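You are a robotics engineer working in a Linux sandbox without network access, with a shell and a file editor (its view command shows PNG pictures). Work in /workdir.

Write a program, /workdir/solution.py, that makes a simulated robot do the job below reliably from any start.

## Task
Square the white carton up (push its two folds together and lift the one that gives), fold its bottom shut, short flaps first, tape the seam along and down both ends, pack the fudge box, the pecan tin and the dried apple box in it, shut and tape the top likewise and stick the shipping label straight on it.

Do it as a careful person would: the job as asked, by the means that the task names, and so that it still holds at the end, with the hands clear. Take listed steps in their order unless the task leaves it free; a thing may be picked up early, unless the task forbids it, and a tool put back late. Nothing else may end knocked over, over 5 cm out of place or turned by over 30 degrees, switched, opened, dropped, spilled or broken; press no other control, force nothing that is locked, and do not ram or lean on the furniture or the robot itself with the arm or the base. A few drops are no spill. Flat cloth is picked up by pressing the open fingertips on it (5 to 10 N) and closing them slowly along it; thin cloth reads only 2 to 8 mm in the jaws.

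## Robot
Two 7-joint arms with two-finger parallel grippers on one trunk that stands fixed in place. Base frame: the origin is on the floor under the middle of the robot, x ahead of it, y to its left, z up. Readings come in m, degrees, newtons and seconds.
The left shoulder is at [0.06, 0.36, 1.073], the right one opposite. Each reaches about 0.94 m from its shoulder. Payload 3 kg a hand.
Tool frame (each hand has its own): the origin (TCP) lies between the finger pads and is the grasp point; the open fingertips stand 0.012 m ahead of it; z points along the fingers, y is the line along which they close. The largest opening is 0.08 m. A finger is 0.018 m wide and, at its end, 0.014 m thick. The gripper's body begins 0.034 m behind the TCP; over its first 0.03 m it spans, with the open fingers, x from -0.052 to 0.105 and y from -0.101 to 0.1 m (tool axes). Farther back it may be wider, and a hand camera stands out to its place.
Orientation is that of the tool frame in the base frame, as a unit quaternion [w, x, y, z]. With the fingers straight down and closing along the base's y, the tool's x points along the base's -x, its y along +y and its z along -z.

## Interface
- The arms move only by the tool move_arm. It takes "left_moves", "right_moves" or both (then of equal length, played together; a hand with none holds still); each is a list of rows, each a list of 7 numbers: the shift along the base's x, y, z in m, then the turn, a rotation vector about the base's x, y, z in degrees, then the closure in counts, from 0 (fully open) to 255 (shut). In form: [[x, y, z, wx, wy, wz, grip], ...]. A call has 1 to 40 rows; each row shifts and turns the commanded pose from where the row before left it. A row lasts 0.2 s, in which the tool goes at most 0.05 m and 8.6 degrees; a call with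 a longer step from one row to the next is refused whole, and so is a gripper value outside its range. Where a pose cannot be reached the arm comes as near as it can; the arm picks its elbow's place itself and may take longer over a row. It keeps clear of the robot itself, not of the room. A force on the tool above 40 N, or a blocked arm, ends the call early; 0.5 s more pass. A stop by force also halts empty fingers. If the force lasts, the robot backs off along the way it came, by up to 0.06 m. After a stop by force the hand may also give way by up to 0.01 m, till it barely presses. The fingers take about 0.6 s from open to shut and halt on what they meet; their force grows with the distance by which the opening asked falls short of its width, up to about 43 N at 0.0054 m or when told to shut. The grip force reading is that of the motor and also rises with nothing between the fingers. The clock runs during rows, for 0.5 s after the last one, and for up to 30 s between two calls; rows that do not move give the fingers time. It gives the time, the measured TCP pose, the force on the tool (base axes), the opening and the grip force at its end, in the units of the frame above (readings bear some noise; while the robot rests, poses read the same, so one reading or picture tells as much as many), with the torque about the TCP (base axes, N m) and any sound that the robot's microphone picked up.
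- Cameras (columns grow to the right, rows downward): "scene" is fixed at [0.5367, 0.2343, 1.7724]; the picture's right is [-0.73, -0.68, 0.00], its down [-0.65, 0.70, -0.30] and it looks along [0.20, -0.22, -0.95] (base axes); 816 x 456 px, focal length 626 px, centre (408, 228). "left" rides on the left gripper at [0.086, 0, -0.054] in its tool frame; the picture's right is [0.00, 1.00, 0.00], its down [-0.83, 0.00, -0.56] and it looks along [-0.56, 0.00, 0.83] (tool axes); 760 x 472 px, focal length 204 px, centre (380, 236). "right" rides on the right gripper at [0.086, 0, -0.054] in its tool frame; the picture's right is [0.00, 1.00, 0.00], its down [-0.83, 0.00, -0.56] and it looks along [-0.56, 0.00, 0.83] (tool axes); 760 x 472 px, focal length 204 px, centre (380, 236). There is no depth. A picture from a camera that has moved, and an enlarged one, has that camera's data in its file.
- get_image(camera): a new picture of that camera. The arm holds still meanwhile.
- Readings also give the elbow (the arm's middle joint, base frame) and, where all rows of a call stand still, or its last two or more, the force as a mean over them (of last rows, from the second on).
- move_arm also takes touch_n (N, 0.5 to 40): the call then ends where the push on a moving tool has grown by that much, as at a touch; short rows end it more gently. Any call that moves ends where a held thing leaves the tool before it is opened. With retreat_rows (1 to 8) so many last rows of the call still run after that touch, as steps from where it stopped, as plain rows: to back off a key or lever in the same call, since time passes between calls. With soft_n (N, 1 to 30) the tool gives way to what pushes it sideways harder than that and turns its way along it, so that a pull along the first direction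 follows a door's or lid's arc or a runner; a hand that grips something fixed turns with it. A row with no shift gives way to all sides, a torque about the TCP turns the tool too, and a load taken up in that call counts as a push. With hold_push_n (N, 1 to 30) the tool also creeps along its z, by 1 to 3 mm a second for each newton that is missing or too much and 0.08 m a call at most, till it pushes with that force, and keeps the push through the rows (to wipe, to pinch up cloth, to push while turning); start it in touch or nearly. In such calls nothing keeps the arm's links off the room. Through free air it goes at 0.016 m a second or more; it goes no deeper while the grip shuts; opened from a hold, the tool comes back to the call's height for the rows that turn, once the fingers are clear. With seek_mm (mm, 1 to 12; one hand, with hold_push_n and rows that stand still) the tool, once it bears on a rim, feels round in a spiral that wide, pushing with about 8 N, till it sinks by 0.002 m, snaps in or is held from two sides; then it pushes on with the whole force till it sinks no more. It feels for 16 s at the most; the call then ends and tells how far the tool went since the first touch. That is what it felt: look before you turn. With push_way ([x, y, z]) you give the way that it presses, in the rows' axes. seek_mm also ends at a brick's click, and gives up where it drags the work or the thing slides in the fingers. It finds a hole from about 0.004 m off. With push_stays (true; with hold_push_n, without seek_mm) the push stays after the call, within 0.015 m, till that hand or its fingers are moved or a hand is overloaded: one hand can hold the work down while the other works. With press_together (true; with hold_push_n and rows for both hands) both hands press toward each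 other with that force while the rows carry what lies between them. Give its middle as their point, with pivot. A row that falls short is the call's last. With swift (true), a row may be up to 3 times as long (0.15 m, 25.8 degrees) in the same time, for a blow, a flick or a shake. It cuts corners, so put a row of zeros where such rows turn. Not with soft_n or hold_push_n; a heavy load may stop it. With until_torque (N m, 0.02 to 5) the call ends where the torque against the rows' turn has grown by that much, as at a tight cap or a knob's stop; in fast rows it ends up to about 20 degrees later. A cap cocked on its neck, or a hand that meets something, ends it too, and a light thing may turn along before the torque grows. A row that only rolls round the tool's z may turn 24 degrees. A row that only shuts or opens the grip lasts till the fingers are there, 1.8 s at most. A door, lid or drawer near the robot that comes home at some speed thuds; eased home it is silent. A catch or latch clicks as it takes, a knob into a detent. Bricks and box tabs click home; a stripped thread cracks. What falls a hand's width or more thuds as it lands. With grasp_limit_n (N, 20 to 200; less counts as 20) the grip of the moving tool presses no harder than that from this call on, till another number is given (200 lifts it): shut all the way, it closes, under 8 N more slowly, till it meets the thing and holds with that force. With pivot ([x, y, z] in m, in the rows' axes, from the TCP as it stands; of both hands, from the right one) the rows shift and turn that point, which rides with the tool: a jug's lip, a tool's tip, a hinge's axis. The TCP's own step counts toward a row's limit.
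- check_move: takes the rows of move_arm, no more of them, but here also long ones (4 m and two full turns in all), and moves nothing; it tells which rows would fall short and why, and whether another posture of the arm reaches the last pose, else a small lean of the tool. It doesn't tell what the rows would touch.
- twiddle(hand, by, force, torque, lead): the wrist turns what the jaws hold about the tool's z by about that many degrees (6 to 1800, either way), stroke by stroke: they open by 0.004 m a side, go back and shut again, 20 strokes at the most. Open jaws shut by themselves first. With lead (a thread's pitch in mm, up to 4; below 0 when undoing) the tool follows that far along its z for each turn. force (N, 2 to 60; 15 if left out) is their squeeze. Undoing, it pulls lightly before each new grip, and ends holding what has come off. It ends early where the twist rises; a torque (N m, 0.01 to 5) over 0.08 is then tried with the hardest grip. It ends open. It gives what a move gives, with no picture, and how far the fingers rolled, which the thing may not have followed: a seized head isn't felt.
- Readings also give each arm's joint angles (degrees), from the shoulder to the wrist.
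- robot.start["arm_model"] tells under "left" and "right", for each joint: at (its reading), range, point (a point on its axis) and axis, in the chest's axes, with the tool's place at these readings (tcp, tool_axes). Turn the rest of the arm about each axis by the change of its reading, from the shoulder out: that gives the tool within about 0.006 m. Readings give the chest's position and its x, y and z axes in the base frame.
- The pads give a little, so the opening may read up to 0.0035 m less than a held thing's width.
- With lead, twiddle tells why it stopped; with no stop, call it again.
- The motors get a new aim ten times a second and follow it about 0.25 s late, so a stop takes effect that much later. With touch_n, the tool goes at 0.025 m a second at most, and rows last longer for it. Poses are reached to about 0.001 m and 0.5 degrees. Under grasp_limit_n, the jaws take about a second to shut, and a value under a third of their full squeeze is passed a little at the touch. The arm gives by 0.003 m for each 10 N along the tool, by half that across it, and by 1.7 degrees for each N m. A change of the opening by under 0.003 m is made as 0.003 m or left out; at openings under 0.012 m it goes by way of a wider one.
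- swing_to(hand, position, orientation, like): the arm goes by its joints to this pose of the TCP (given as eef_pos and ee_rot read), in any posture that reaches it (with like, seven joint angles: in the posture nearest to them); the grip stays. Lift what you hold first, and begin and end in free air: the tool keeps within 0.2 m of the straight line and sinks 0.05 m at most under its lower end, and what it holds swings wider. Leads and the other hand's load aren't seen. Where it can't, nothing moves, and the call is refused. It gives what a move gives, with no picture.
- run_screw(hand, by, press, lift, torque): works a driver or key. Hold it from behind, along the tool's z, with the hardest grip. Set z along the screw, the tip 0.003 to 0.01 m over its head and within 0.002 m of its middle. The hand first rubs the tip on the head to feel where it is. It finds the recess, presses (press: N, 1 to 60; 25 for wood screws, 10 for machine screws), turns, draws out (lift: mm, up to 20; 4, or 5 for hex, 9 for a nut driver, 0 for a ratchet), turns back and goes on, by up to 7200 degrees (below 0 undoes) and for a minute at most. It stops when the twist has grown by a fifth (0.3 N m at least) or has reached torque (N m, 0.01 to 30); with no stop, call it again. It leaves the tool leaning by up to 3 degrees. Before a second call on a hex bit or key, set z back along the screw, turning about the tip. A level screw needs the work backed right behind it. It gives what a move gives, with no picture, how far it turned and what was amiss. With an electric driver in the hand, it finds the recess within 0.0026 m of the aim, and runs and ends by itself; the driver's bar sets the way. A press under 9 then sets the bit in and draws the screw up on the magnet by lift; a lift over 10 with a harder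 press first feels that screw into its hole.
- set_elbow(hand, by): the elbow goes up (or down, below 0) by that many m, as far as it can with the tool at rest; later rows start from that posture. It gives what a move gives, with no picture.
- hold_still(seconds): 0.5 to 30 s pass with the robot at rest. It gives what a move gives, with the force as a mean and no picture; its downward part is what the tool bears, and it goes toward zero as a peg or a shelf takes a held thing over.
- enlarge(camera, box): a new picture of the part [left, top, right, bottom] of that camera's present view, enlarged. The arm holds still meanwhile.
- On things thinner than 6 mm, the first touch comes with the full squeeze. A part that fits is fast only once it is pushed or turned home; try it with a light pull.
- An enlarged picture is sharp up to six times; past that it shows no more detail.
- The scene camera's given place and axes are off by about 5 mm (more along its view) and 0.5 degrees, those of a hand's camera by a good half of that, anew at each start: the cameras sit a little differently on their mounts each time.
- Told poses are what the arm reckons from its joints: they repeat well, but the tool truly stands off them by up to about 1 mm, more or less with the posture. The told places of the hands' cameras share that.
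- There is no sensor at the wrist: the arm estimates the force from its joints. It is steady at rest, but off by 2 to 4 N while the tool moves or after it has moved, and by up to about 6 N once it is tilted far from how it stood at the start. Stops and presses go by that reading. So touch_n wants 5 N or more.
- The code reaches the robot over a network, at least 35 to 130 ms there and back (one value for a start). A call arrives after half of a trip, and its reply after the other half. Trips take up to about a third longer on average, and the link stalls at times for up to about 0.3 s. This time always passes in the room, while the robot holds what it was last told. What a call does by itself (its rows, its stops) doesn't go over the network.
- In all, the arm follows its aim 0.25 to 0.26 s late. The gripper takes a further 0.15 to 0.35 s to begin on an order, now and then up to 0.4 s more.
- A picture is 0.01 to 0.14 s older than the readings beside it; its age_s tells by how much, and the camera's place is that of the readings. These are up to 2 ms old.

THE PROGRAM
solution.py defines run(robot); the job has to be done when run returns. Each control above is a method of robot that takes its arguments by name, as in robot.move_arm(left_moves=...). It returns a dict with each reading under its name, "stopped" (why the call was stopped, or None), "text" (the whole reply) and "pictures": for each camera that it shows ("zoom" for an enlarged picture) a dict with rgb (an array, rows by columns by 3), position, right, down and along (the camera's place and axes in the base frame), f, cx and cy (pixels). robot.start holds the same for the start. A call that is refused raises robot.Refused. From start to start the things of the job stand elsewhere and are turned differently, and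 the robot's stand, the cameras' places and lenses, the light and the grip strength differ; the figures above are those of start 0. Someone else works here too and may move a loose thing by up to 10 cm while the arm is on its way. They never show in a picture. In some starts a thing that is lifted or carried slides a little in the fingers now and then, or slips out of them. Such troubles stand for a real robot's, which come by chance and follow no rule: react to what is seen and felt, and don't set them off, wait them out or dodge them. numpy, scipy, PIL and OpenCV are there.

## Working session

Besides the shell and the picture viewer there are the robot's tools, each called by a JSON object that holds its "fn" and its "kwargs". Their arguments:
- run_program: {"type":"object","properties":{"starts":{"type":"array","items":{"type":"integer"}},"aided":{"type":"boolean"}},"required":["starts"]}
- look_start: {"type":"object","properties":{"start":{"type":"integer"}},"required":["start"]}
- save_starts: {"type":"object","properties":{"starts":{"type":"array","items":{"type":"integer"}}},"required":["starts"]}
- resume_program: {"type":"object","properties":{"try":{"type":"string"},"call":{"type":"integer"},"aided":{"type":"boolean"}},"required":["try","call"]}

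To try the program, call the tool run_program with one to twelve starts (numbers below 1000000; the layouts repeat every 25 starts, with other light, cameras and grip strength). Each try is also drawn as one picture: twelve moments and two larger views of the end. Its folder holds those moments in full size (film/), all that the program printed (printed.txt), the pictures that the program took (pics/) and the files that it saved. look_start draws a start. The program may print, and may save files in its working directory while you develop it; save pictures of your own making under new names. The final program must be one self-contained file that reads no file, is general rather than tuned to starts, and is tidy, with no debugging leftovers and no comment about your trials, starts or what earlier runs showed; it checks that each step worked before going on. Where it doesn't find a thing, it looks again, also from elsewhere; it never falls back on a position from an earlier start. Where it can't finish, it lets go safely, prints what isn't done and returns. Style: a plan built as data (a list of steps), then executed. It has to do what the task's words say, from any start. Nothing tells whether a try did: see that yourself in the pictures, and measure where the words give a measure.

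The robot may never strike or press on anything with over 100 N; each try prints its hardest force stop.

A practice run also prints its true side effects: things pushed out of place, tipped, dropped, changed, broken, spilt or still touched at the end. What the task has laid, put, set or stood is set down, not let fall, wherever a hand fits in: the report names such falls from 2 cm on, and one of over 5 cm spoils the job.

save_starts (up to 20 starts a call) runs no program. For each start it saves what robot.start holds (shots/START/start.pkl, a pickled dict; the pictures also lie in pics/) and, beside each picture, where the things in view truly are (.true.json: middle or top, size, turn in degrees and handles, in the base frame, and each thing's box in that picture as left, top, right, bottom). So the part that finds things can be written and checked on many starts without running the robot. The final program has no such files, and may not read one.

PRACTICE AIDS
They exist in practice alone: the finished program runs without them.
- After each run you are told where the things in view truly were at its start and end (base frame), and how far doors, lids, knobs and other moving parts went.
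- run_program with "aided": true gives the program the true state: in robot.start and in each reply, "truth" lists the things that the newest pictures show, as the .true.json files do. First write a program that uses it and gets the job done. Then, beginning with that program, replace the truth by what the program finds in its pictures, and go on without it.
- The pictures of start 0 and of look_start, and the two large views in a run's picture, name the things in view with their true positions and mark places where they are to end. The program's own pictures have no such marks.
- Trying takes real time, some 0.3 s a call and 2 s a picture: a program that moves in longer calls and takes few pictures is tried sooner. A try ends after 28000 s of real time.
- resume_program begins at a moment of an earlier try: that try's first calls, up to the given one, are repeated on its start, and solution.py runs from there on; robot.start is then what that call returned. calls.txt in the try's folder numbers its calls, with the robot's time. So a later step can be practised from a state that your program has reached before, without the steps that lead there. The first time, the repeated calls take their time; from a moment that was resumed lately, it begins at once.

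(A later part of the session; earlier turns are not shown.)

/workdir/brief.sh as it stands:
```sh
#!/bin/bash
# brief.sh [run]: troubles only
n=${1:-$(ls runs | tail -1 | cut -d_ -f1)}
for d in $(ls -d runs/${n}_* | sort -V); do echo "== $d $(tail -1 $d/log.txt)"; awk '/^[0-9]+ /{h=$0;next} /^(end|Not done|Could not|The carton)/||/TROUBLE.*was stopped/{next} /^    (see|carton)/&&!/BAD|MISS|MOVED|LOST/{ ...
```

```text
truly, at the end (base frame, m): white carton middle [0.722, 0.111, 0.792], turned -98.0 degrees; shipping label middle [0.615, 0.107, 0.845], turned -8.0 degrees; white carton right top flap middle [0.633, 0.046, 0.839], turned to 89.9 degrees (shut 90.0, open 0.0); white carton left top flap middle [0.657, 0.192, 0.839], turned to 89.9 degrees (shut 90.0, open 0.0); white carton right wall middle [0.629, 0.009, 0.792], turned to 87.4 degrees (shut 90.0, open 0.0); white carton left wall middle [0.661, 0.23, 0.792], turned to 87.4 degrees (shut 90.0, open 0.0); white carton back top flap middle [0.606, 0.121, 0.843], turned to 90.2 degrees (shut 90.0, open 0.0); white carton front top flap middle [0.684, 0.117, 0.843], turned to 90.2 degrees (shut 90.0, open 0.0); white carton back wall middle [0.569, 0.127, 0.792], turned to 92.6 degrees (shut 90.0, open 0.0); blue tape gun middle [0.721, 0.602, 0.769], turned -3.0 degrees; white carton back bottom flap middle [0.606, 0.121, 0.742], turned to 90.0 degrees (shut 90.0, open 0.0); white carton front bottom flap middle [0.684, 0.117, 0.742], turned to 90.0 degrees (shut 90.0, open 0.0); label feeder middle [0.841, -0.085, 0.777], turned -88.0 degrees; leaflet middle [1.035, 0.221, 0.873], turned -88.0 degrees
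truly, parts that move: white carton left bottom flap turns from 90 (shut) to 0 (open) degrees: 0 at the start, 0 to 108.1 on the way, 89.7 at the end; white carton front bottom flap turns from 90 (shut) to 0 (open) degrees: 0 at the start, -4.5 to 90.3 on the way, 90 at the end; white carton back bottom flap turns from 90 (shut) to 0 (open) degrees: 0 at the start, -3.7 to 90.3 on the way, 90 at the end; white carton left wall turns from 90 (shut) to 0 (open) degrees: 2 at the start, 2 to 93.5 on the way, 87.4 at the end; white carton right wall turns from 90 (shut) to 0 (open) degrees: 2 at the start, 2 to 93.5 on the way, 87.4 at the end; white carton right bottom flap turns from 90 (shut) to 0 (open) degrees: -0 at the start, -0 to 107.1 on the way, 89.7 at the end; white carton back wall turns from 90 (shut) to 0 (open) degrees: 178 at the start, 86.5 to 178 on the way, 92.6 at the end; white carton right top flap turns from 90 (shut) to 0 (open) degrees: -0 at the start, -124.4 to 103.1 on the way, 89.9 at the end

start 198: the program ran to its end; ended at 1025 s after 533 calls; force stops 0; side effects: none; picture: runs/079_start198/film.png
truly, at the start (base frame, m): fudge box middle [0.533, -0.323, 0.758], turned -120.0 degrees; white carton inside top [0.664, 0.105, 0.818], turned -106.0 degrees; pecan tin middle [0.549, -0.19, 0.771], turned 29.0 degrees; dried apple box middle [0.662, -0.412, 0.76], turned 108.0 degrees; shipping label middle [0.695, -0.249, 0.815], turned -103.0 degrees; label feeder middle [0.72, -0.255, 0.777], turned -103.0 degrees; white carton left bottom flap middle [0.635, 0.15, 0.748], turned to 0.0 degrees (shut 90.0, open 0.0); white carton front bottom flap middle [0.622, 0.118, 0.742], turned to 0.0 degrees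 (shut 90.0, open 0.0); white carton back bottom flap middle [0.581, -0.027, 0.751], turned to 0.0 degrees (shut 90.0, open 0.0); white carton left wall middle [0.717, 0.127, 0.748], turned to 2.0 degrees (shut 90.0, open 0.0); white carton right bottom flap middle [0.575, -0.061, 0.744], turned to -0.0 degrees (shut 90.0, open 0.0); white carton back wall middle [0.666, -0.051, 0.751], turned to 178.0 degrees (shut 90.0, open 0.0); white carton right wall middle [0.656, -0.085, 0.744], turned to 2.0 degrees (shut 90.0, open 0.0); white carton left top flap middle [0.798, 0.104, 0.748], turned to 0.0 degrees (shut 90.0, open 0.0); white carton front top flap middle [0.793, 0.069, 0.742], turned to 0.0 degrees (shut 90.0, open 0.0); white carton back top flap middle [0.752, -0.075, 0.751], turned to 0.0 degrees (shut 90.0, open 0.0)
truly, at the end (base frame, m): white carton middle [0.703, 0.089, 0.792], turned -103.0 degrees; shipping label middle [0.6, 0.094, 0.845], turned -13.0 degrees; white carton right top flap middle [0.61, 0.032, 0.839], turned to 89.9 degrees (shut 90.0, open 0.0); white carton left top flap middle [0.646, 0.175, 0.839], turned to 89.9 degrees (shut 90.0, open 0.0); white carton right wall middle [0.603, -0.006, 0.792], turned to 87.4 degrees (shut 90.0, open 0.0); white carton left wall middle [0.652, 0.212, 0.792], turned to 87.4 degrees (shut 90.0, open 0.0); blue tape gun middle [0.819, 0.324, 0.769], turned -18.0 degrees; white carton back top flap middle [0.589, 0.108, 0.843], turned to 90.2 degrees (shut 90.0, open 0.0); white carton front top flap middle [0.666, 0.098, 0.843], turned to 90.2 degrees (shut 90.0, open 0.0); white carton back wall middle [0.552, 0.117, 0.792], turned to 92.6 degrees (shut 90.0, open 0.0); label feeder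 middle [0.72, -0.255, 0.777], turned -103.0 degrees; white carton front bottom flap middle [0.666, 0.098, 0.742], turned to 90.0 degrees (shut 90.0, open 0.0)
truly, parts that move: white carton left bottom flap turns from 90 (shut) to 0 (open) degrees: 0 at the start, 0 to 108.7 on the way, 89.7 at the end; white carton front bottom flap turns from 90 (shut) to 0 (open) degrees: 0 at the start, -3.3 to 90.3 on the way, 90 at the end; white carton back bottom flap turns from 90 (shut) to 0 (open) degrees: 0 at the start, -2.6 to 90.3 on the way, 90 at the end; white carton left wall turns from 90 (shut) to 0 (open) degrees: 2 at the start, 2 to 93.9 on the way, 87.4 at the end; white carton right bottom flap turns from 90 (shut) to 0 (open) degrees: -0 at the start, -0 to 107.5 on the way, 89.7 at the end; white carton back wall turns from 90 (shut) to 0 (open) degrees: 178 at the start, 86.1 to 178 on the way, 92.6 at the end; white carton right wall turns from 90 (shut) to 0 (open) degrees: 2 at the start, 2 to 87.5 on the way, 87.4 at the end; white carton left top flap turns from 90 (shut) to 0 (open) degrees: 0 at the start, -127.6 to 101 on the way, 89.9 at the end

start 199: the program ran to its end; ended at 997 s after 527 calls; force stops 0; side effects: none; picture: runs/079_start199/film.png
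truly, at the start (base frame, m): fudge box middle [0.66, -0.112, 0.758], turned -179.0 degrees; white carton inside top [0.668, 0.237, 0.818], turned -105.0 degrees; pecan tin middle [0.642, -0.259, 0.771], turned -105.0 degrees; dried apple box middle [0.762, -0.257, 0.76], turned -178.0 degrees; shipping label middle [0.868, -0.127, 0.815], turned -83.0 degrees; white carton left bottom flap middle [0.638, 0.282, 0.748], turned to 0.0 degrees (shut 90.0, open 0.0); white carton front bottom flap middle [0.625, 0.249, 0.742], turned to 0.0 degrees (shut 90.0, open 0.0); white carton left wall middle [0.72, 0.26, 0.748], turned to 2.0 degrees (shut 90.0, open 0.0); white carton back bottom flap middle [0.588, 0.104, 0.751], turned to 0.0 degrees (shut 90.0, open 0.0); white carton left top flap middle [0.802, 0.239, 0.748], turned to 0.0 degrees (shut 90.0, open 0.0); white carton front top flap middle [0.797, 0.204, 0.742], turned to 0.0 degrees (shut 90.0, open 0.0); white carton back wall middle [0.674, 0.081, 0.751], turned to 178.0 degrees (shut 90.0, open 0.0); white carton right bottom flap middle [0.583, 0.069, 0.744], turned to -0.0 degrees (shut 90.0, open 0.0); white carton right wall middle [0.665, 0.047, 0.744], turned to 2.0 degrees (shut 90.0, open 0.0); white carton back top flap middle [0.76, 0.059, 0.751], turned to 0.0 degrees (shut 90.0, open 0.0); blue tape gun middle [0.787, 0.571, 0.769], turned 6.0 degrees
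truly, at the end (base frame, m): white carton middle [0.756, 0.12, 0.792], turned -94.0 degrees; shipping label middle [0.65, 0.108, 0.845], turned -3.0 degrees; white carton right top flap middle [0.673, 0.049, 0.839], turned to 89.9 degrees (shut 90.0, open 0.0); white carton left top flap middle [0.686, 0.195, 0.839], turned to 89.9 degrees (shut 90.0, open 0.0); white carton right wall middle [0.672, 0.01, 0.792], turned to 87.4 degrees (shut 90.0, open 0.0); white carton left wall middle [0.687, 0.234, 0.792], turned to 87.4 degrees (shut 90.0, open 0.0); white carton back top flap middle [0.641, 0.121, 0.843], turned to 90.2 degrees (shut 90.0, open 0.0); white carton front top flap middle [0.718, 0.123, 0.843], turned to 90.2 degrees (shut 90.0, open 0.0); white carton back wall middle [0.602, 0.124, 0.792], turned to 92.6 degrees (shut 90.0, open 0.0); blue tape gun middle [0.785, 0.571, 0.769], turned 6.0 degrees; white carton back bottom flap middle [0.641, 0.121, 0.742], turned to 90.0 degrees (shut 90.0, open 0.0); white carton front bottom flap middle [0.718, 0.123, 0.742], turned to 90.0 degrees (shut 90.0, open 0.0); label feeder middle [0.894, -0.123, 0.777], turned -83.0 degrees; leaflet middle [1.026, 0.226, 0.873], turned -74.0 degrees
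truly, parts that move: white carton left bottom flap turns from 90 (shut) to 0 (open) degrees: 0 at the start, 0 to 108.6 on the way, 89.7 at the end; white carton front bottom flap turns from 90 (shut) to 0 (open) degrees: 0 at the start, -3 to 90.3 on the way, 90 at the end; white carton left wall turns from 90 (shut) to 0 (open) degrees: 2 at the start, 2 to 94.1 on the way, 87.4 at the end; white carton back bottom flap turns from 90 (shut) to 0 (open) degrees: 0 at the start, -1.6 to 90.3 on the way, 90 at the end; white carton left top flap turns from 90 (shut) to 0 (open) degrees: 0 at the start, -126.2 to 101 on the way, 89.9 at the end; white carton front top flap turns from 90 (shut) to 0 (open) degrees: 0 at the start, -36.2 to 90.3 on the way, 90.2 at the end; white carton back wall turns from 90 (shut) to 0 (open) degrees: 178 at the start, 85.9 to 178 on the way, 92.6 at the end; white carton right bottom flap turns from 90 (shut) to 0 (open) degrees: -0 at the start, -0 to 107.2 on the way, 89.7 at the end
```

```bash
cd /workdir && W=190 ./brief.sh 079
```

```text
== runs/079_start187 end @623 1223s
6 tape one half of the bottom @83 162s
   ! 127 243s mo carry:1429<set_down:1442 |l p[792 466 168] w0.0 F[0 1 -1] q[32 52 -56 98 100 55 25] stopped in row 12 (left hand): the held thing left the tool; the commanded pose is now th
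    see 144 tape gun [7 1 0]  [0. 0. 0. 0.] MOVED [-107 -8] -62 LOST? c[0.841 0.417 0.769] size[0.307 0.125 0.058]
8 tape the other half of the bottom @184 373s
   ! 197 395s mo carry:1429<roll_tape:1935 |l p[842 484 93] w0.0 F[-0 -0 -0] q[-33 59 28 76 22 34 69] stopped in row 5 (left hand): the held thing left the tool; the commanded pose is now th
8 tape the other half of the bottom @216 442s
   ! 224 460s mo carry:1429<set_down:1442 |l p[847 492 80] w0.0 F[2 -1 -1] q[-28 69 33 55 -27 59 -49] stopped in row 3 (left hand): the held thing left the tool; the commanded pose is now th
21 lay the label on the lid @567 1105s
   ! 573 1119s mo lay_label:2039 |r p[762 -193 100] w0.3 F[-2 -1 -1] q[39 46 -30 100 -76 14 30] stopped in row 2 (right hand): the force on the tool passed its limit at 40 N (the readings ar
== runs/079_start188 end @537 1039s
== runs/079_start189 end @547 1024s
== runs/079_start190 end @531 963s
1 make room @3 3s
   ! 29 69s mo carry:1429<set_down:1442 |r p[600 -150 76] w45.5 F[0 -1 0] q[12 28 8 125 -33 20 -114] stopped in row 4 (right hand): the held thing left the tool; the commanded pose is now th
    see 47 fudge box [2 1 -1]  [0. 0. 0. 0.] MOVED [-21 -59] -2 LOST? c[ 0.599 -0.153  0.758] size[0.1   0.052 0.036]
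4 fold the bottom's short flaps @100 195s
    carton 112 [ 0.657  0.166 -0.257] [87 -1 -2 92 92]  err [0 -0 1 0 -1 -30 -1 -2] [0.45 0.01 0.09] BAD
20 tape the other half of the top @467 880s
   ! 481 906s mo carry:1429<roll_tape:1935 |l p[823 524 139] w0.0 F[2 6 3] q[-24 52 5 78 67 54 -7] stopped in row 12 (left hand): the held thing left the tool; the commanded pose is now the 
20 tape the other half of the top @503 944s
   TROUBLE 503 Trouble("the tape gun can't be got at")
20 tape the other half of the top @509 948s
   TROUBLE 509 Trouble("the tape gun can't be got at")
20 tape the other half of the top @515 952s
   TROUBLE 515 Trouble("the tape gun can't be got at")
20 tape the other half of the top @521 956s
   TROUBLE 521 Trouble("the tape gun can't be got at")
20 tape the other half of the top @527 959s
   TROUBLE 527 Trouble("the tape gun can't be got at")
== runs/079_start191 end @635 1195s
1 make room @3 3s
   ! 32 76s mo carry:1429<set_down:1442 |r p[730 -175 79] w36.4 F[1 -0 0] q[-5 47 26 93 -43 47 -83] stopped in row 3 (right hand): the held thing left the tool; the commanded pose is now the
    see 48 dried apple box [-2 -0 1]  [0. 0. 0. 0.] MOVED [3 -30] -4 LOST? c[ 0.735 -0.185  0.76 ] size[0.05  0.085 0.04 ]
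1 make room @51 97s
   ! 73 141s mo carry:1429<set_down:1442 |l p[779 655 81] w0.0 F[2 -0 3] q[-48 66 39 66 -35 56 -45] stopped in row 7 (left hand): the held thing left the tool; the commanded pose is now the 
    see 88 tape gun [2 3 0]  [0. 0. 0. 0.] MOVED [-9 28] -43 LOST? c[0.817 0.635 0.769] size[0.307 0.125 0.058]
15 pack the dried apple box @370 713s
   ! 380 732s mo carry:1429<pack:2007 |r p[734 -182 168] w38.9 F[0 -1 1] q[-14 42 38 92 -44 57 -82] stopped in row 3 (right hand): the held thing left the tool; the commanded pose is now the
    see 396 dried apple box [-2 -0 0]  [0. 0. 0. 0.] LOST? c[ 0.733 -0.179  0.76 ] size[0.05  0.085 0.04 ]
== runs/079_start192 end @524 977s
4 fold the bottom's short flaps @46 100s
    carton 55 [0.593 0.227 2.824] [87 -1 -0 60 107]  err [10 3 6 -5 -5 1 -2 -2] [0.49 0.   0.  ] BAD
== runs/079_start193 end @733 1410s
13 pack the fudge box @300 592s
   ! 308 610s mo carry:1429<pack:2007 |r p[735 51 250] w41.5 F[1 -1 1] q[1 53 48 69 -40 61 -112] stopped in row 13 (right hand): the held thing left the tool; the commanded pose is now the m
    see 326 fudge box [-2 1 1]  [0.003 0.875 0.875 0.   ] MOVED [-82 279] 27 LOST? c[0.758 0.011 0.758] size[0.1   0.052 0.036]
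13 pack the fudge box @329 636s
    see 354 fudge box [-0 2 0]   MOVED [52 34] -0
   TROUBLE 354 Trouble("the fudge box can't be reached")
13 pack the fudge box @362 702s
   ! 388 758s mo carry:1429<pack:2007 |r p[736 81 250] w31.3 F[0 -2 2] q[7 52 41 66 -33 56 -126] stopped in row 14 (right hand): the held thing left the tool; the commanded pose is now the m
    see 406 fudge box [-2 0 0]  [ 0.007 -0.875  0.     1.   ] MOVED [-148 284] 43 LOST? c[0.711 0.035 0.766] size[0.1   0.052 0.036]
20 tape the other half of the top @616 1184s
   ! 629 1204s mo carry:1429<roll_tape:1935 |l p[623 679 86] w0.0 F[3 -0 2] q[-36 34 6 113 70 24 56] stopped in row 4 (left hand): the held thing left the tool; the commanded pose is now the
    see 647 tape gun [2 2 0]  [0. 0. 0. 0.] LOST? c[0.646 0.693 0.769] size[0.307 0.125 0.058]
== runs/079_start194 end @575 1138s
== runs/079_start195 end @358 763s
0 find the things @0 0s
    see 3 pecan tin [-7 148 0] BAD  LOST? c[ 0.804 -0.048  0.771] size[0.056 0.056 0.062]
1 make room @3 3s
    see 11 dried apple box [-103 -110 82] BAD  LOST? c[ 0.689 -0.113  0.76 ] size[0.05  0.085 0.04 ]
    see 13 dried apple box MISSED BAD  MOVED [-123 -86] -82 LOST? c[ 0.689 -0.113  0.76 ] size[0.05  0.085 0.04 ]
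   TROUBLE 13 Trouble('the dried apple box is not where it should be')
    see 29 dried apple box [-18 17 -86] BAD [0.007 5.25  1.75  0.   ] MOVED [-123 -86] -82 LOST? c[ 0.689 -0.113  0.76 ] size[0.05  0.085 0.04 ]
1 make room @34 60s
    see 36 pecan tin [-1 -1 0]   MOVED [133 64] 0
    see 53 dried apple box [-1 -0 -0]   MOVED [-14 20] 86
   ! 62 122s mo take:1414<transfer:1455 |r p[690 -113 55] w39.0 F[0 -0 -1] q[-14 52 40 100 -61 41 -108] stopped in row 2 (right hand): the held thing left the tool; the commanded pose is now
    see 81 dried apple box [2 -0 -1]  [0. 0. 0. 0.] LOST? c[ 0.689 -0.112  0.76 ] size[0.05  0.085 0.04 ]
8 tape the other half of the bottom @261 531s
   ! 300 606s mo carry:1429<set_down:1442 |l p[643 736 193] w0.0 F[-0 3 2] q[-53 29 18 107 63 33 8] stopped in row 11 (left hand): the held thing left the tool; the commanded pose is now the
8 tape the other half of the bottom @330 743s
   TROUBLE 330 Trouble("the tape gun can't be got at")
8 tape the other half of the bottom @336 748s
   TROUBLE 336 Trouble("the tape gun can't be got at")
8 tape the other half of the bottom @342 752s
   TROUBLE 342 Trouble("the tape gun can't be got at")
8 tape the other half of the bottom @348 756s
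   TROUBLE 348 Trouble("the tape gun can't be got at")
8 tape the other half of the bottom @354 760s
   TROUBLE 354 Trouble("the tape gun can't be got at")
== runs/079_start196 end @549 1057s
== runs/079_start198 end @533 1025s
== runs/079_start199 end @527 997s
7 turn the carton round @154 300s
    carton 166 [ 0.665  0.133 89.743] [87 90 90 90 90]  err [-1 -1 0 0 -13 -2 0 -111] [0.76 0.03 0.07] BAD
14 pack the pecan tin @284 545s
    see 292 pecan tin [1 -3 0]   MOVED [-58 68] 0
18:06:26
```

View /workdir/runs/079_start190/film.png

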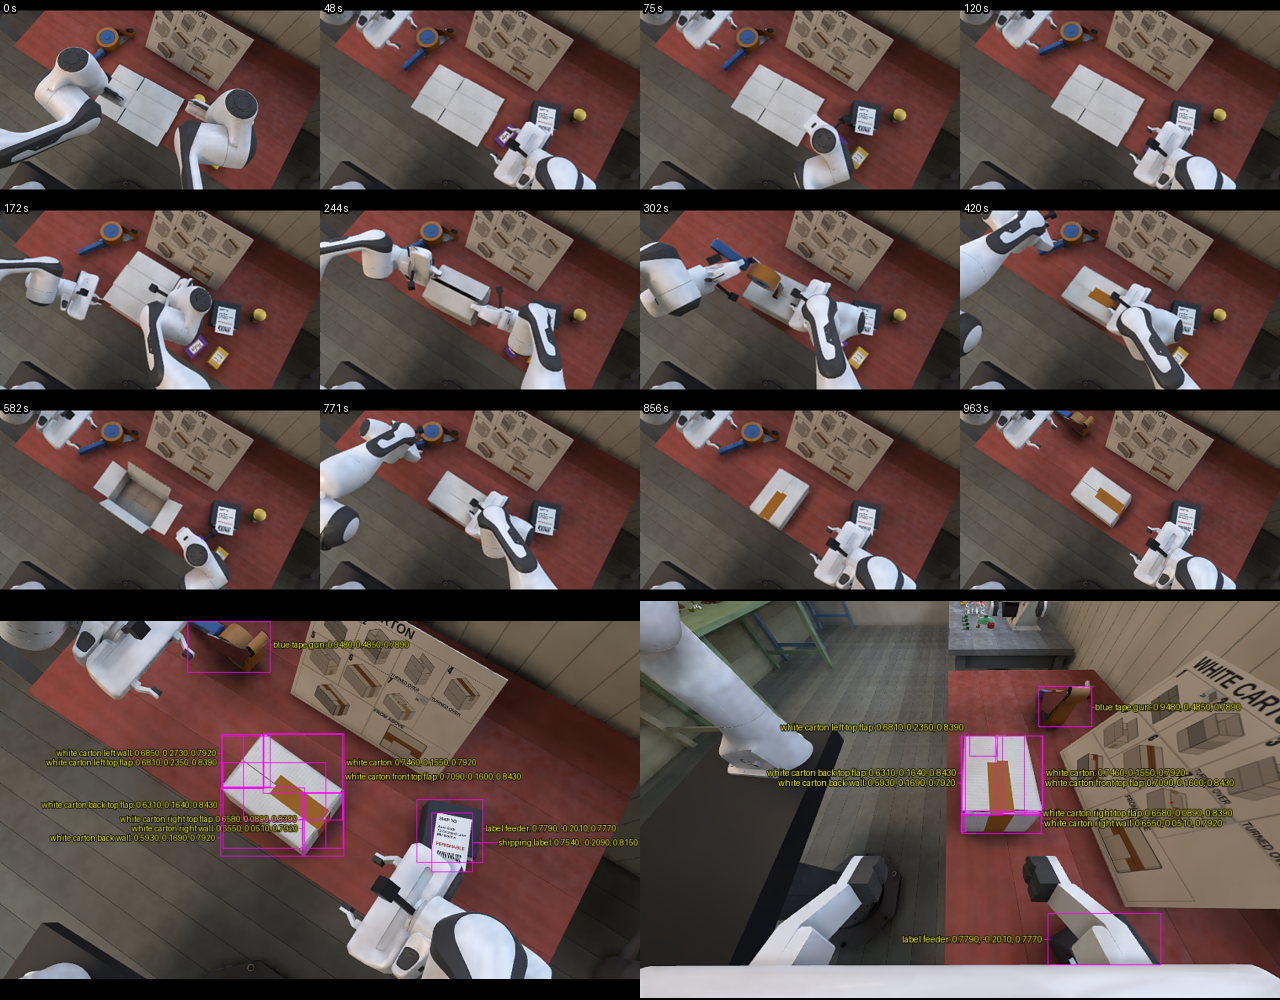

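View /workdir/runs/079_start195/film.png

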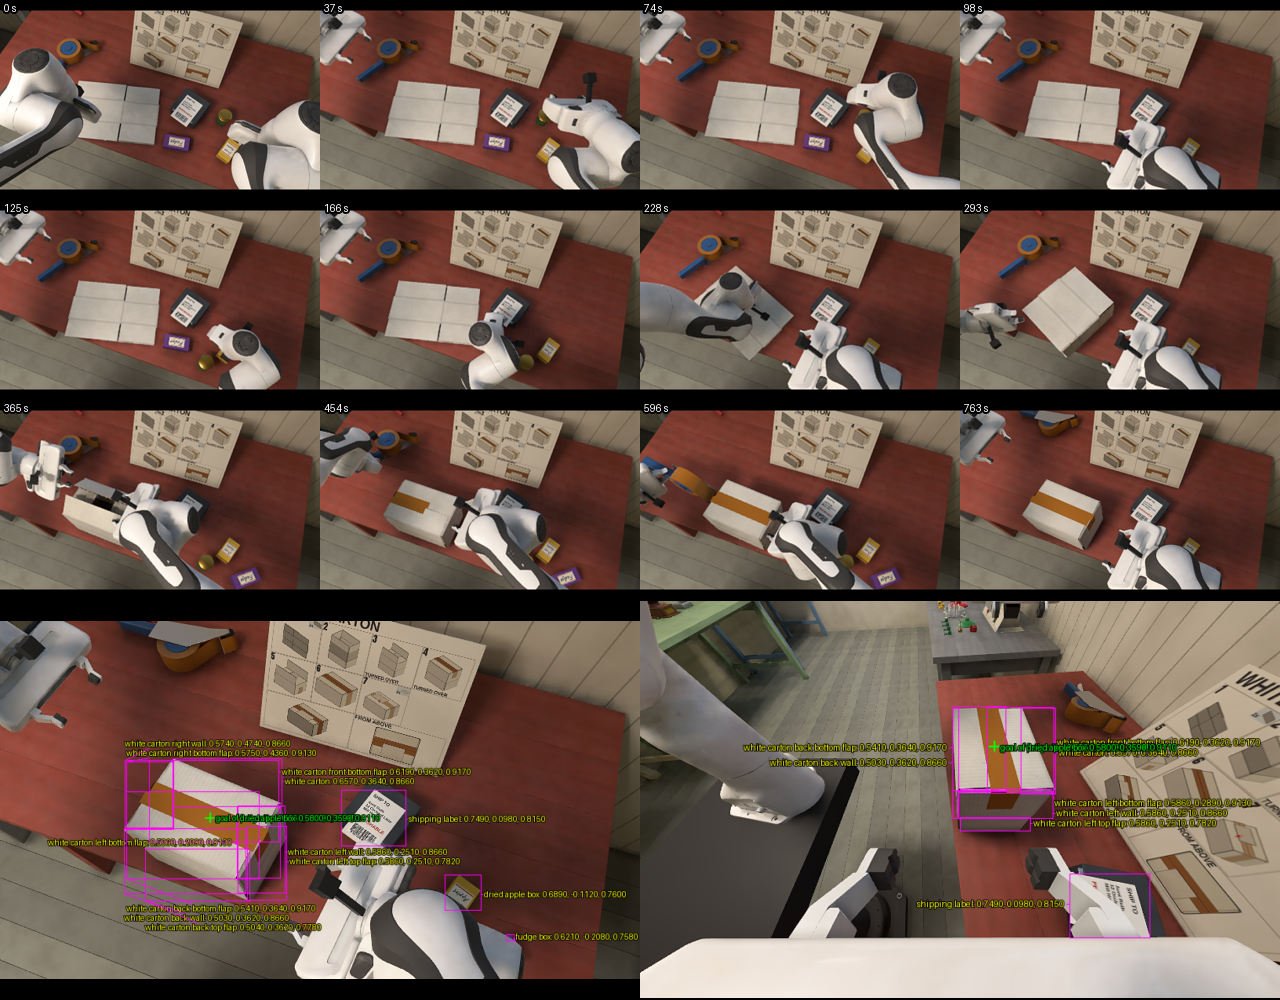

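```bash
cd /workdir && cat src/d_hand.py
```

```text
# ---------------------------------------------------------------- getting about, looking, and moving loose things

Hold = namedtuple("Hold", "name hand grasp")
NOWHERE = np.empty((0, 3))


class Handling:
    """What the steps of the job have in common."""

    def __init__(self, robot):
        self.rig = Rig(robot)
        self.scene = Scene(self.rig)
        self.station = self.gun_home = self.held = None
        self.lost, self.outcomes, self.views = set(), [], {}

    def travel(self, place, goals, height=0.28, then=None, direct=False):
        """Take the hands to their goals over the top of everything."""
        paths = {hand: over(place.inverse.pose(self.rig.aim[hand]), goal, height) for hand, goal in goals.items()}
        self.rig.fly(place, paths, then, direct)

    def go_home(self, *hands):
        """Take the hands to where they overlook the carton, elbows out."""
        rig = self.rig
        goals = {hand: self.station.pose(HOME[hand]) for hand in hands}
        goals = {hand: goal for hand, goal in goals.items() if np.linalg.norm(goal.p - rig.aim[hand].p) > 0.002}
        if goals:
            self.travel(BASE, goals, 0.2)
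        for hand, goal in goals.items():
            rig.settle(hand, rig.arms[hand].solve(goal, ELBOW_OUT, 60, keep_elbow=True)[0])

    def make_way(self, hand, pose):
        """Take the other hand aside if this one is to come near its half of the table."""
        if hand * self.station.local(pose.p)[1] < 0.1:
            self.travel(BASE, {-hand: SURVEY[-hand].moved((-0.15, -0.2 * hand, 0))})

    def lookouts(self):
        """Ever more pictures of the table, from one place after another."""
        views = []
        if self.station:
            self.travel(self.station, PEERING)
            views += self.scene.look(*HANDS)
        for x, y, apart, z in ((0, 0, 0, 0), (0.05, -0.08, 0, 0), (-0.05, 0.1, 0, 0.05), (-0.15, 0, 0.25, 0)):
            self.travel(BASE, {hand: pose.moved((x, y + hand * apart, z)) for hand, pose in SURVEY.items()})
            views += self.scene.look(*HANDS)
            yield views

    def observe(self, *guesses, hands=HANDS):
        """Look at the carton with free hands and tell how it is, starting from guesses."""
        scene = self.scene
        self.go_home(*hands)
        views = scene.look(*hands)
        if not scene.seek_carton(views, guesses or [scene.carton, *self.outcomes]):
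            self.lost.add(CARTON)
            raise Trouble("the carton is not where it should be")
        self.views, self.outcomes = dict(zip(hands, views)), []
        return scene.carton

    # -------- after a mishap

    def let_go(self):
        """Set down what is held and take both hands off the work."""
        rig = self.rig
        for _ in range(3):
            if self.held:
                with suppress(Trouble):
                    rig.grip([self.held.hand], 0)
                    self.set_down(self.scene.things[self.held.name].place)
        if self.held:
            self.lose()
        for hand in HANDS:
            with suppress(Trouble):
                rig.grip([hand], min(OPEN, rig.opening(hand) + 0.02))
                if rig.aim[hand].p[2] < 0.27:
                    rig.move(BASE, {hand: [rig.aim[hand].backed(0.045)]}, 0.015)
            with suppress(Trouble):
                rig.shift(hand, max(0, 0.3 - rig.aim[hand].p[2]) * Z)

    def lose(self):
        self.lost.add(self.held.name)
        self.held = None

    def recover(self):
        """See how the carton is now, and find what has been lost."""
        scene = self.scene
        if CARTON in self.lost:
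            self.search(CARTON, scene.seek_lost_carton)
        elif self.station:
            self.observe()
        for name in list(self.lost):
            self.search(name, partial(scene.seek, name, lost=True))

    def search(self, name, seek):
        if not any(map(seek, self.lookouts())):
            raise Trouble(f"the {name} is not to be found")
        self.lost.remove(name)
        self.observe()

    def sight(self, name, *hands):
        """Look at a thing where it is thought to be and tell how it lies."""
        if not self.scene.seek(name, self.scene.look(*hands)):
            self.lost.add(name)
            raise Trouble(f"the {name} is not where it should be")
        return self.scene.things[name]

    # -------- choosing grasps and places

    def feasible(self, hand, pose, chart):
        """Whether the hand can take a pose near the table, whose heights the chart gives."""
        return clears(pose, chart) and self.rig.arms[hand].reaches(pose)

    def holds(self, thing, neat):
        """The feasible ways to take a thing, best first. A neat one serves for packing it or taping with it."""
        teams, barred = [[LEFT], [RIGHT]] if thing.name == GUN else [[RIGHT, LEFT]], 0
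        if neat and thing.name == GUN:
            teams = [[LEFT]] if self.station.local(thing.pose(GUN_GRASP).p)[1] > 0.1 else []
        elif neat:
            barred = ON_FLAPS * footprint(self.station.point(block((-0.135, 0.135), (-0.2, 0.2), [0])))
            teams = [[hand for hand in teams[0] if self.rig.arms[hand].slack(self.station.pose(packing(0.03 * hand, 0.2, 0))) > 0.008]]
        charts = [np.maximum(self.scene.heights([thing.name], margin), barred) for margin in (0.015, 0.005)[not neat:]]
        return (Hold(thing.name, hand, grasp) for hands, chart, grasp in product(teams, charts, grasps(thing, neat)) for hand in hands
                if self.feasible(hand, thing.pose(grasp), chart))

    def onward(self, hold, neat, spot):
        """The poses that follow the hover over a thing, which is to be used or set down at the spot."""
        thing = self.scene.things[hold.name]
        pose = thing.pose(hold.grasp)
        if neat and hold.name == GUN:
            return [pose, *(passing()[:1] if thing.stance else self.poise())]
        return [pose, *over(pose, spot.pose(hold.grasp), 0.1)] if spot else [pose]

    def poise(self):
        """The poses for raising the gun beside the carton: far from the table's edge, and turned so that the elbow can swing."""
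        chart, under = self.scene.heights(but=[GUN, CARTON], margin=0.02), lattice(((-0.04, 0.04), (-0.02, 0.22), (0, 0)), 0.02)
        spots = [self.station.shifted(x, 0.19, -25) for x in (0.11, 0.08, 0.05, 0.02)]
        spot = min(spots, key=lambda spot: cells(chart, spot.point(under)).max())
        return [spot.pose(rolling(0, z, slant)) for z, slant in ((0.045, 55), (self.scene.carton.rim + 0.06, 44))]

    def choose_hold(self, name, neat=False, spot=None):
        """The best way to take a thing that the arm can go through with, if there is one."""
        rig, chart = self.rig, self.scene.heights(but=[name], margin=0)
        for hold in islice(self.holds(self.scene.things[name], neat), 30):
            then = self.onward(hold, neat, spot)
            if ((not spot or self.feasible(hold.hand, then[-1], chart))
                    and rig.route(hold.hand, over(rig.aim[hold.hand], hovering(then[0])), then)[1] < EASY):
                return hold
        return None

    def free_spot(self, hold, room):
        """The nearest place out of the way where a thing can be set down and taken again neatly, or failing that, taken in any way."""
        (name, hand, grasp), scene, rig = hold, self.scene, self.rig
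        thing, arm, room = scene.things[name], rig.arms[hand], [self.station.point(WORK_ROOM), room]
        if name != GUN:
            room.append(hand_points(scene.things[GUN].pose(GUN_GRASP)))
        limit, inland = cv2.erode(ceiling(np.vstack(room)), np.ones((5, 5))), depth(scene.table) > 0.02
        chart, crowded = (scene.heights(but=[name], margin=margin) for margin in (0.01, 0.01 if name == GUN else 0.04))
        spots = [Place(x, y, thing.yaw + turn) for x, y, _ in GRID[::4, ::4][(inland & (crowded == 0) & (limit > 0))[::4, ::4]]
                 for turn in (range(-180, 180, 20) if name == GUN else range(-90, 91, 30))]
        roof = thing.resting(BASE).roof()
        makeshift = None
        for spot in sorted(spots, key=lambda spot: spot.distance(thing) + 0.001 * abs(spot.yaw - thing.yaw)):
            top, pose = spot.point(roof), spot.pose(grasp)
            if (arm.slack(pose) > 0 and cells(inland, top).mean() > 0.93 and not cells(crowded, top).any() and not pokes(top, limit)
                    and self.feasible(hand, pose, chart) and rig.route(hand, [hovering(pose)], [pose], direct=True)[1] < EASY):
                if any(self.handy(later, spot) for later in self.holds(thing.resting(spot), neat=True)):
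                    return spot
                if not makeshift and spot.distance(arm.shoulder) < 0.72 and spot.distance(thing) + 0.001 * abs(spot.yaw - thing.yaw) > 0.08:
                    makeshift = spot
        if not makeshift:
            raise Trouble(f"there is no room for the {name}")
        return makeshift

    def handy(self, hold, spot):
        """Whether the hold is well within reach when the thing lies at the spot, and turned to suit the wrist."""
        arm, pose = self.rig.arms[hold.hand], spot.pose(hold.grasp)
        twist = wrap(bearing(pose.R[:, 0]) - bearing(pose.p - arm.shoulder))
        return arm.slack(pose) > 0.02 and (-85 < twist < -40 if hold.name == GUN else abs(twist - 30 * hold.hand) < 45)

    # -------- taking and setting down

    def approach(self, name, neat=False, spot=None):
        """Come down close over a thing that is seen to lie still, and tell how to take it."""
        rig, things = self.rig, self.scene.things
        for _ in range(4):
            thing, hold = things[name], self.choose_hold(name, neat, spot)
            if not hold:
                raise Trouble(f"the {name} can't be reached")
            then = self.onward(hold, neat, spot)
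            self.make_way(hold.hand, then[0])
            self.travel(BASE, {hold.hand: hovering(then[0])}, then={hold.hand: then})
            if self.lies_still(thing, hold.hand):
                rig.move(things[name], {hold.hand: [hold.grasp.backed(0.025).moved(0.01 * Z)] * 3}, 0.02)
                if self.scene.confirms(name, self.scene.look(hold.hand)):
                    return hold
        raise Trouble(f"the {name} does not stay in its place")

    def lies_still(self, thing, hand):
        seen = self.sight(thing.name, *HANDS if thing.askew else [hand])
        turn = wrap(seen.yaw - thing.yaw, thing.period)
        if seen.stance == thing.stance:
            self.scene.things[thing.name] = seen.turned_to(thing.yaw + turn)
        return seen.stance == thing.stance and seen.place.distance(thing) < 0.012 and abs(turn) < 12

    def check_held(self):
        name, hand, _ = self.held
        if self.rig.opening(hand) < 0.012:
            self.lose()
            raise Trouble(f"the {name} is not in the hand")

    def take(self, hold, neat=True):
        (name, hand, grasp), rig = hold, self.rig
        thing = self.scene.things[name]
        if name == GUN:
            self.gun_home = self.gun_home or thing.place
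        rig.move(thing, {hand: [grasp.backed(0.025), grasp]}, 0.007)
        self.held = hold
        rig.move(thing, {hand: [grasp.jaws(0)] * (1 if neat else 8)}, grasp_limit_n=200 if name == GUN else 20)
        self.check_held()
        if neat and abs(rig.opening(hand) - (np.ptp(HANDLE[:, 1]) if name == GUN else thing.size[1])) > 0.015:
            self.lose()
            raise Trouble(f"the {name} is askew in the hand")
        rig.shift(hand, 0.02 * Z, 0.01)

    def carry(self, goal):
        """Take what is held to a pose of the hand, as low as the things on the way allow; the heavy gun goes round the carton."""
        (name, hand, grasp), start = self.held, self.rig.aim[self.held.hand]
        roof, chart = self.scene.things[name].resting(BASE).roof(), self.scene.heights(but=[name], margin=0.02)
        bulk = np.vstack([(np.vstack([roof, roof * (1, 1, 0)]) - grasp.p) @ grasp.R, HAND_POINTS])
        for height, bend in product(sweep(0.05, 0.5, 0.01), (0, 0.05, 0.1) if name == GUN else [0]):
            way = [pose.moved(max(0, height - pose.p[2]) * Z).jaws(0) for pose in (start, goal)]
            if bend:
                straight = between(*way)
                way.insert(1, straight[len(straight) // 2].moved(bend * Y))
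            points = np.vstack([bulk @ pose.R.T + pose.p for pose in way[:1] + line(way)])
            if (points[:, 2] > cells(chart, points) + 0.025).all():
                break
        self.rig.fly(BASE, {hand: way + [goal.jaws(0)]}, direct=name == GUN)
        self.check_held()

    def lower(self, pose):
        """Bring what is held down to the pose, or only till it meets something; tell whether it got there."""
        rig, hand = self.rig, self.held.hand
        with suppress(Trouble):
            rig.move(BASE, {hand: [pose.jaws(0)]}, 0.005, touch_n=20)
        return rig.pose(hand).p[2] < pose.p[2] + 0.008

    def set_down(self, spot):
        self.check_held()
        (name, hand, grasp), rig = self.held, self.rig
        self.carry(spot.pose(grasp.moved(0.045 * Z)))
        landed = self.lower(spot.pose(grasp.moved(0.0015 * Z)))
        rig.grip([hand], grasp.w)
        self.held, self.scene.things[name] = None, self.scene.things[name].resting(spot)
        if not landed:
            self.lost.add(name)
            raise Trouble(f"the {name} has not come down flat")
        rig.move(spot, {hand: [grasp.moved(0.03 * Z), grasp.moved(0.11 * Z)]}, 0.03)

    def transfer(self, name, room=NOWHERE, spot=None):
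        """Move a thing to the spot, or else to a handy place outside the room."""
        hold = self.approach(name, spot=spot)
        spot = spot or self.free_spot(hold, room)
        self.take(hold, neat=False)
        self.set_down(spot)
        self.go_home(hold.hand)
        self.go_home(*HANDS)

    def make_handy(self, name, room=NOWHERE):
        """See to it that a thing lies outside the room and can be taken neatly."""
        for _ in range(3):
            if not pokes(self.scene.things[name].roof(), ceiling(room)) and self.choose_hold(name, neat=True):
                return
            self.uncover(name, room)
            self.transfer(name, room)

    def uncover(self, name, room):
        """If a thing can't be taken, part it from its neighbours."""
        scene, thing = self.scene, self.scene.things[name]
        around = thing.place.point(lattice(((-0.12, 0.12), (-0.12, 0.12), (0, 0)), 0.015))
        beside = pokes(scene.carton.place.point(LID), ceiling(around)) and not scene.carton.lying and not scene.carton.holds(thing)
        if beside and not self.choose_hold(name):
            self.slide(self.place_off(thing))
        for other in sorted((scene.things[other] for other in LOOSE if other != name), key=thing.place.distance):
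            if (thing.place.distance(other) < 0.2 and not scene.carton.holds(other)
                    and not self.choose_hold(name) and self.choose_hold(other.name)):
                self.transfer(other.name, np.vstack([room, around]))
        if name == GUN and not self.choose_hold(name):
            self.draw_gun_out()

    # -------- shifting the carton

    def pinch(self, *hands):
        self.rig.grip(hands, 0, grasp_limit_n=200)
        if not all(0.0015 < self.rig.opening(hand) < 0.007 for hand in hands):
            raise Trouble("the flap is not between the fingers")

    def place_off(self, thing):
        """The place farthest from the thing that the carton can be slid to."""
        carton, chart = self.scene.carton, self.scene.heights(but=[CARTON, *self.scene.contents()], margin=0)
        bare = (chart == 0) & (depth(self.scene.table) > 0.01)
        places = [carton.place.shifted(x, y) for x, y, _ in lattice(((-0.03, 0.09), (-0.15, 0.15), (0, 0)), 0.03)]
        return max((place for place in places
                    if all(cells(bare, carton.place.toward(place, part).point(LID)).all() for part in (0.5, 1))
                    and all(self.feasible(side, place.pose(sliding(side, carton, 0.03, 70)), chart) for side in HANDS)),
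                   key=thing.place.distance, default=carton.place)

    def slide(self, goal):
        """Take the standing carton between both hands and slide it to the goal."""
        rig, carton, start = self.rig, self.scene.carton, self.scene.carton.place
        way, chart = [start.toward(goal, part) for part in sweep(0, 1, 0.2)], self.scene.heights(but=[CARTON, *self.scene.contents()])
        tilts = both(lambda side: next((tilt for tilt in (79, 70) if all(
            clears(place.pose(sliding(side, carton, 0.02, tilt)), chart, 0.015) for place in way)), 60))

        def poses(*gaps_and_lifts):
            return both(lambda side: [sliding(side, carton, gap, tilts[side]).moved(lift * Z) for gap, lift in gaps_and_lifts])

        steps, held = ((0.04, 0.07), (0.03, 0.02), (0.01, 0)), poses((-0.007, 0.004))
        self.outcomes = [carton.at(goal)]
        rig.fly(start, poses(steps[0]), poses(*steps), direct=True)
        rig.move(start, poses(*steps), 0.02)
        rig.move(start, poses((0, 0), (-0.007, 0)), 0.004)
        if carton.spread:
            self.pinch(*HANDS)
        rig.move(BASE, both(lambda side: [place.pose(held[side][0]) for place in way]), 0.012)
        rig.move(goal, poses((-0.007, 0), (0, 0)), 0.004)
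        rig.grip(HANDS, rig.aim[LEFT].w)
        rig.move(goal, poses(*steps[::-1]), 0.02)
        self.observe(carton.at(goal))

    def centre(self):
        """See to it that the standing carton is at the station."""
        for _ in range(2):
            carton = self.scene.carton
            if self.station.distance(carton) > 0.025 or abs(carton.yaw - self.station.yaw) > 8:
                self.slide(self.station)

    # -------- righting a fallen gun

    def shove_gun(self, choices):
        """Each choice is where the gun would come to lie and the strokes that take it there. Make one that leaves it room."""
        rig, scene = self.rig, self.scene
        chart, whole = scene.heights(but=[GUN], margin=0.005), scene.heights(margin=0)
        leeway = np.minimum(depth((chart == 0) & scene.table), 0.01)
        for _, strokes in sorted(choices, key=lambda choice: -cells(leeway, choice[0]).sum()):
            for stroke, hand in product(strokes, HANDS):
                if (clears(stroke[0], whole) and all(self.feasible(hand, pose, chart) for pose in stroke)
                        and rig.route(hand, over(rig.aim[hand], stroke[0]), stroke)[1] < EASY):
                    self.make_way(hand, stroke[0])
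                    self.travel(BASE, {hand: stroke[0].moved(0.04 * Z)}, then={hand: stroke})
                    self.lost.add(GUN)
                    rig.move(BASE, {hand: stroke}, 0.007)
                    self.recover()
                    return
        raise Trouble("the tape gun can't be got at")

    def tip_gun_over(self):
        """Tip the gun from its edge onto a side, the proper one if there is room."""
        gun = self.scene.things[GUN]
        parts, proper = gun.resting(BASE).solids(), sin(GUN_RESTS[gun.stance][0])
        marks = [0.095 * Z] + [middle for middle in (part.mean(axis=0) for part in parts) if middle[2] > 0.1]
        self.shove_gun([(gun.place.point(np.vstack(parts) @ rot(X, 90 * side) + 0.04 * side * Y),
                         [[gun.place.pose(Pose(mark + side * y * Y, rot(Z, turn) @ reaching(tilt), 0)) for y in (-0.06, 0.75 * mark[2] - 0.04)]
                          for mark, tilt, turn in product(marks, (20, 40, 60, 80), range(0, 360, 30))]) for side in (proper, -proper)])

    def draw_gun_out(self):
        """Press on the gun's roll and slide it toward the robot."""
        gun = self.scene.things[GUN]
        place = Place(gun.x, gun.y, bearing(gun[:2] - self.rig.arms[LEFT].shoulder[:2]))
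        presses = [place.pose(tip_at(vec(-0.02, 0, gun.lift + 0.047), reaching(tilt), 0, 0.02)) for tilt in (0, 7, 14, 21)]
        shifts = [rot(Z, place.yaw + turn) @ vec(-0.11, 0, 0) for turn in sorted(range(-80, 81, 20), key=abs)]
        self.shove_gun([(gun.roof() + shift, [[press.moved(0.03 * Z), press, press.moved(shift)] for press in presses]) for shift in shifts])

    def roll_gun_over(self):
        """Hold the gun up, and let the right hand roll it round by the end of its handle."""
        rig, gun = self.rig, self.scene.things[GUN]
        left, turn = passing()[0], [passing(roll)[1] for roll in sweep(0, -180, 30)]
        self.make_way(LEFT, left)
        self.take(self.approach(GUN, neat=True))
        self.carry(left)
        self.travel(BASE, {RIGHT: turn[0].backed(0.045).jaws(0.06)}, then={RIGHT: turn})
        rig.move(BASE, {RIGHT: [turn[0].jaws(0.06)]}, 0.015)
        self.lost.add(GUN)
        self.hand_over(LEFT, 0.07)
        rig.move(BASE, {RIGHT: turn})
        rig.move(BASE, {LEFT: [left.jaws(0.06)]}, 0.015)
        self.hand_over(RIGHT, 0.045)
        self.make_way(LEFT, left)
        self.held, self.scene.things[GUN] = Hold(GUN, LEFT, GUN_GRASP), gun._replace(stance=0)
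        self.set_down(gun.place.shifted(0, -2 * GUN_GRASP.p[1]))
        self.recover()

    def hand_over(self, giver, distance):
        rig = self.rig
        rig.grip([-giver], 0, grasp_limit_n=200)
        if rig.opening(-giver) < 0.015:
            raise Trouble("the tape gun is not in the other hand")
        rig.grip([giver], 0.06)
        rig.move(BASE, {giver: [rig.aim[giver].backed(distance)]}, 0.02)

    def ready_gun(self):
        """See to it that the gun lies on its proper side, handy and out of the way."""
        for _ in range(3):
            if self.scene.things[GUN].stance > 1:
                self.tip_gun_over()
                continue
            self.make_handy(GUN, self.station.point(WORK_ROOM))
            if not self.scene.things[GUN].stance:
                return
            self.roll_gun_over()
        raise Trouble("the tape gun does not lie on its proper side")
```

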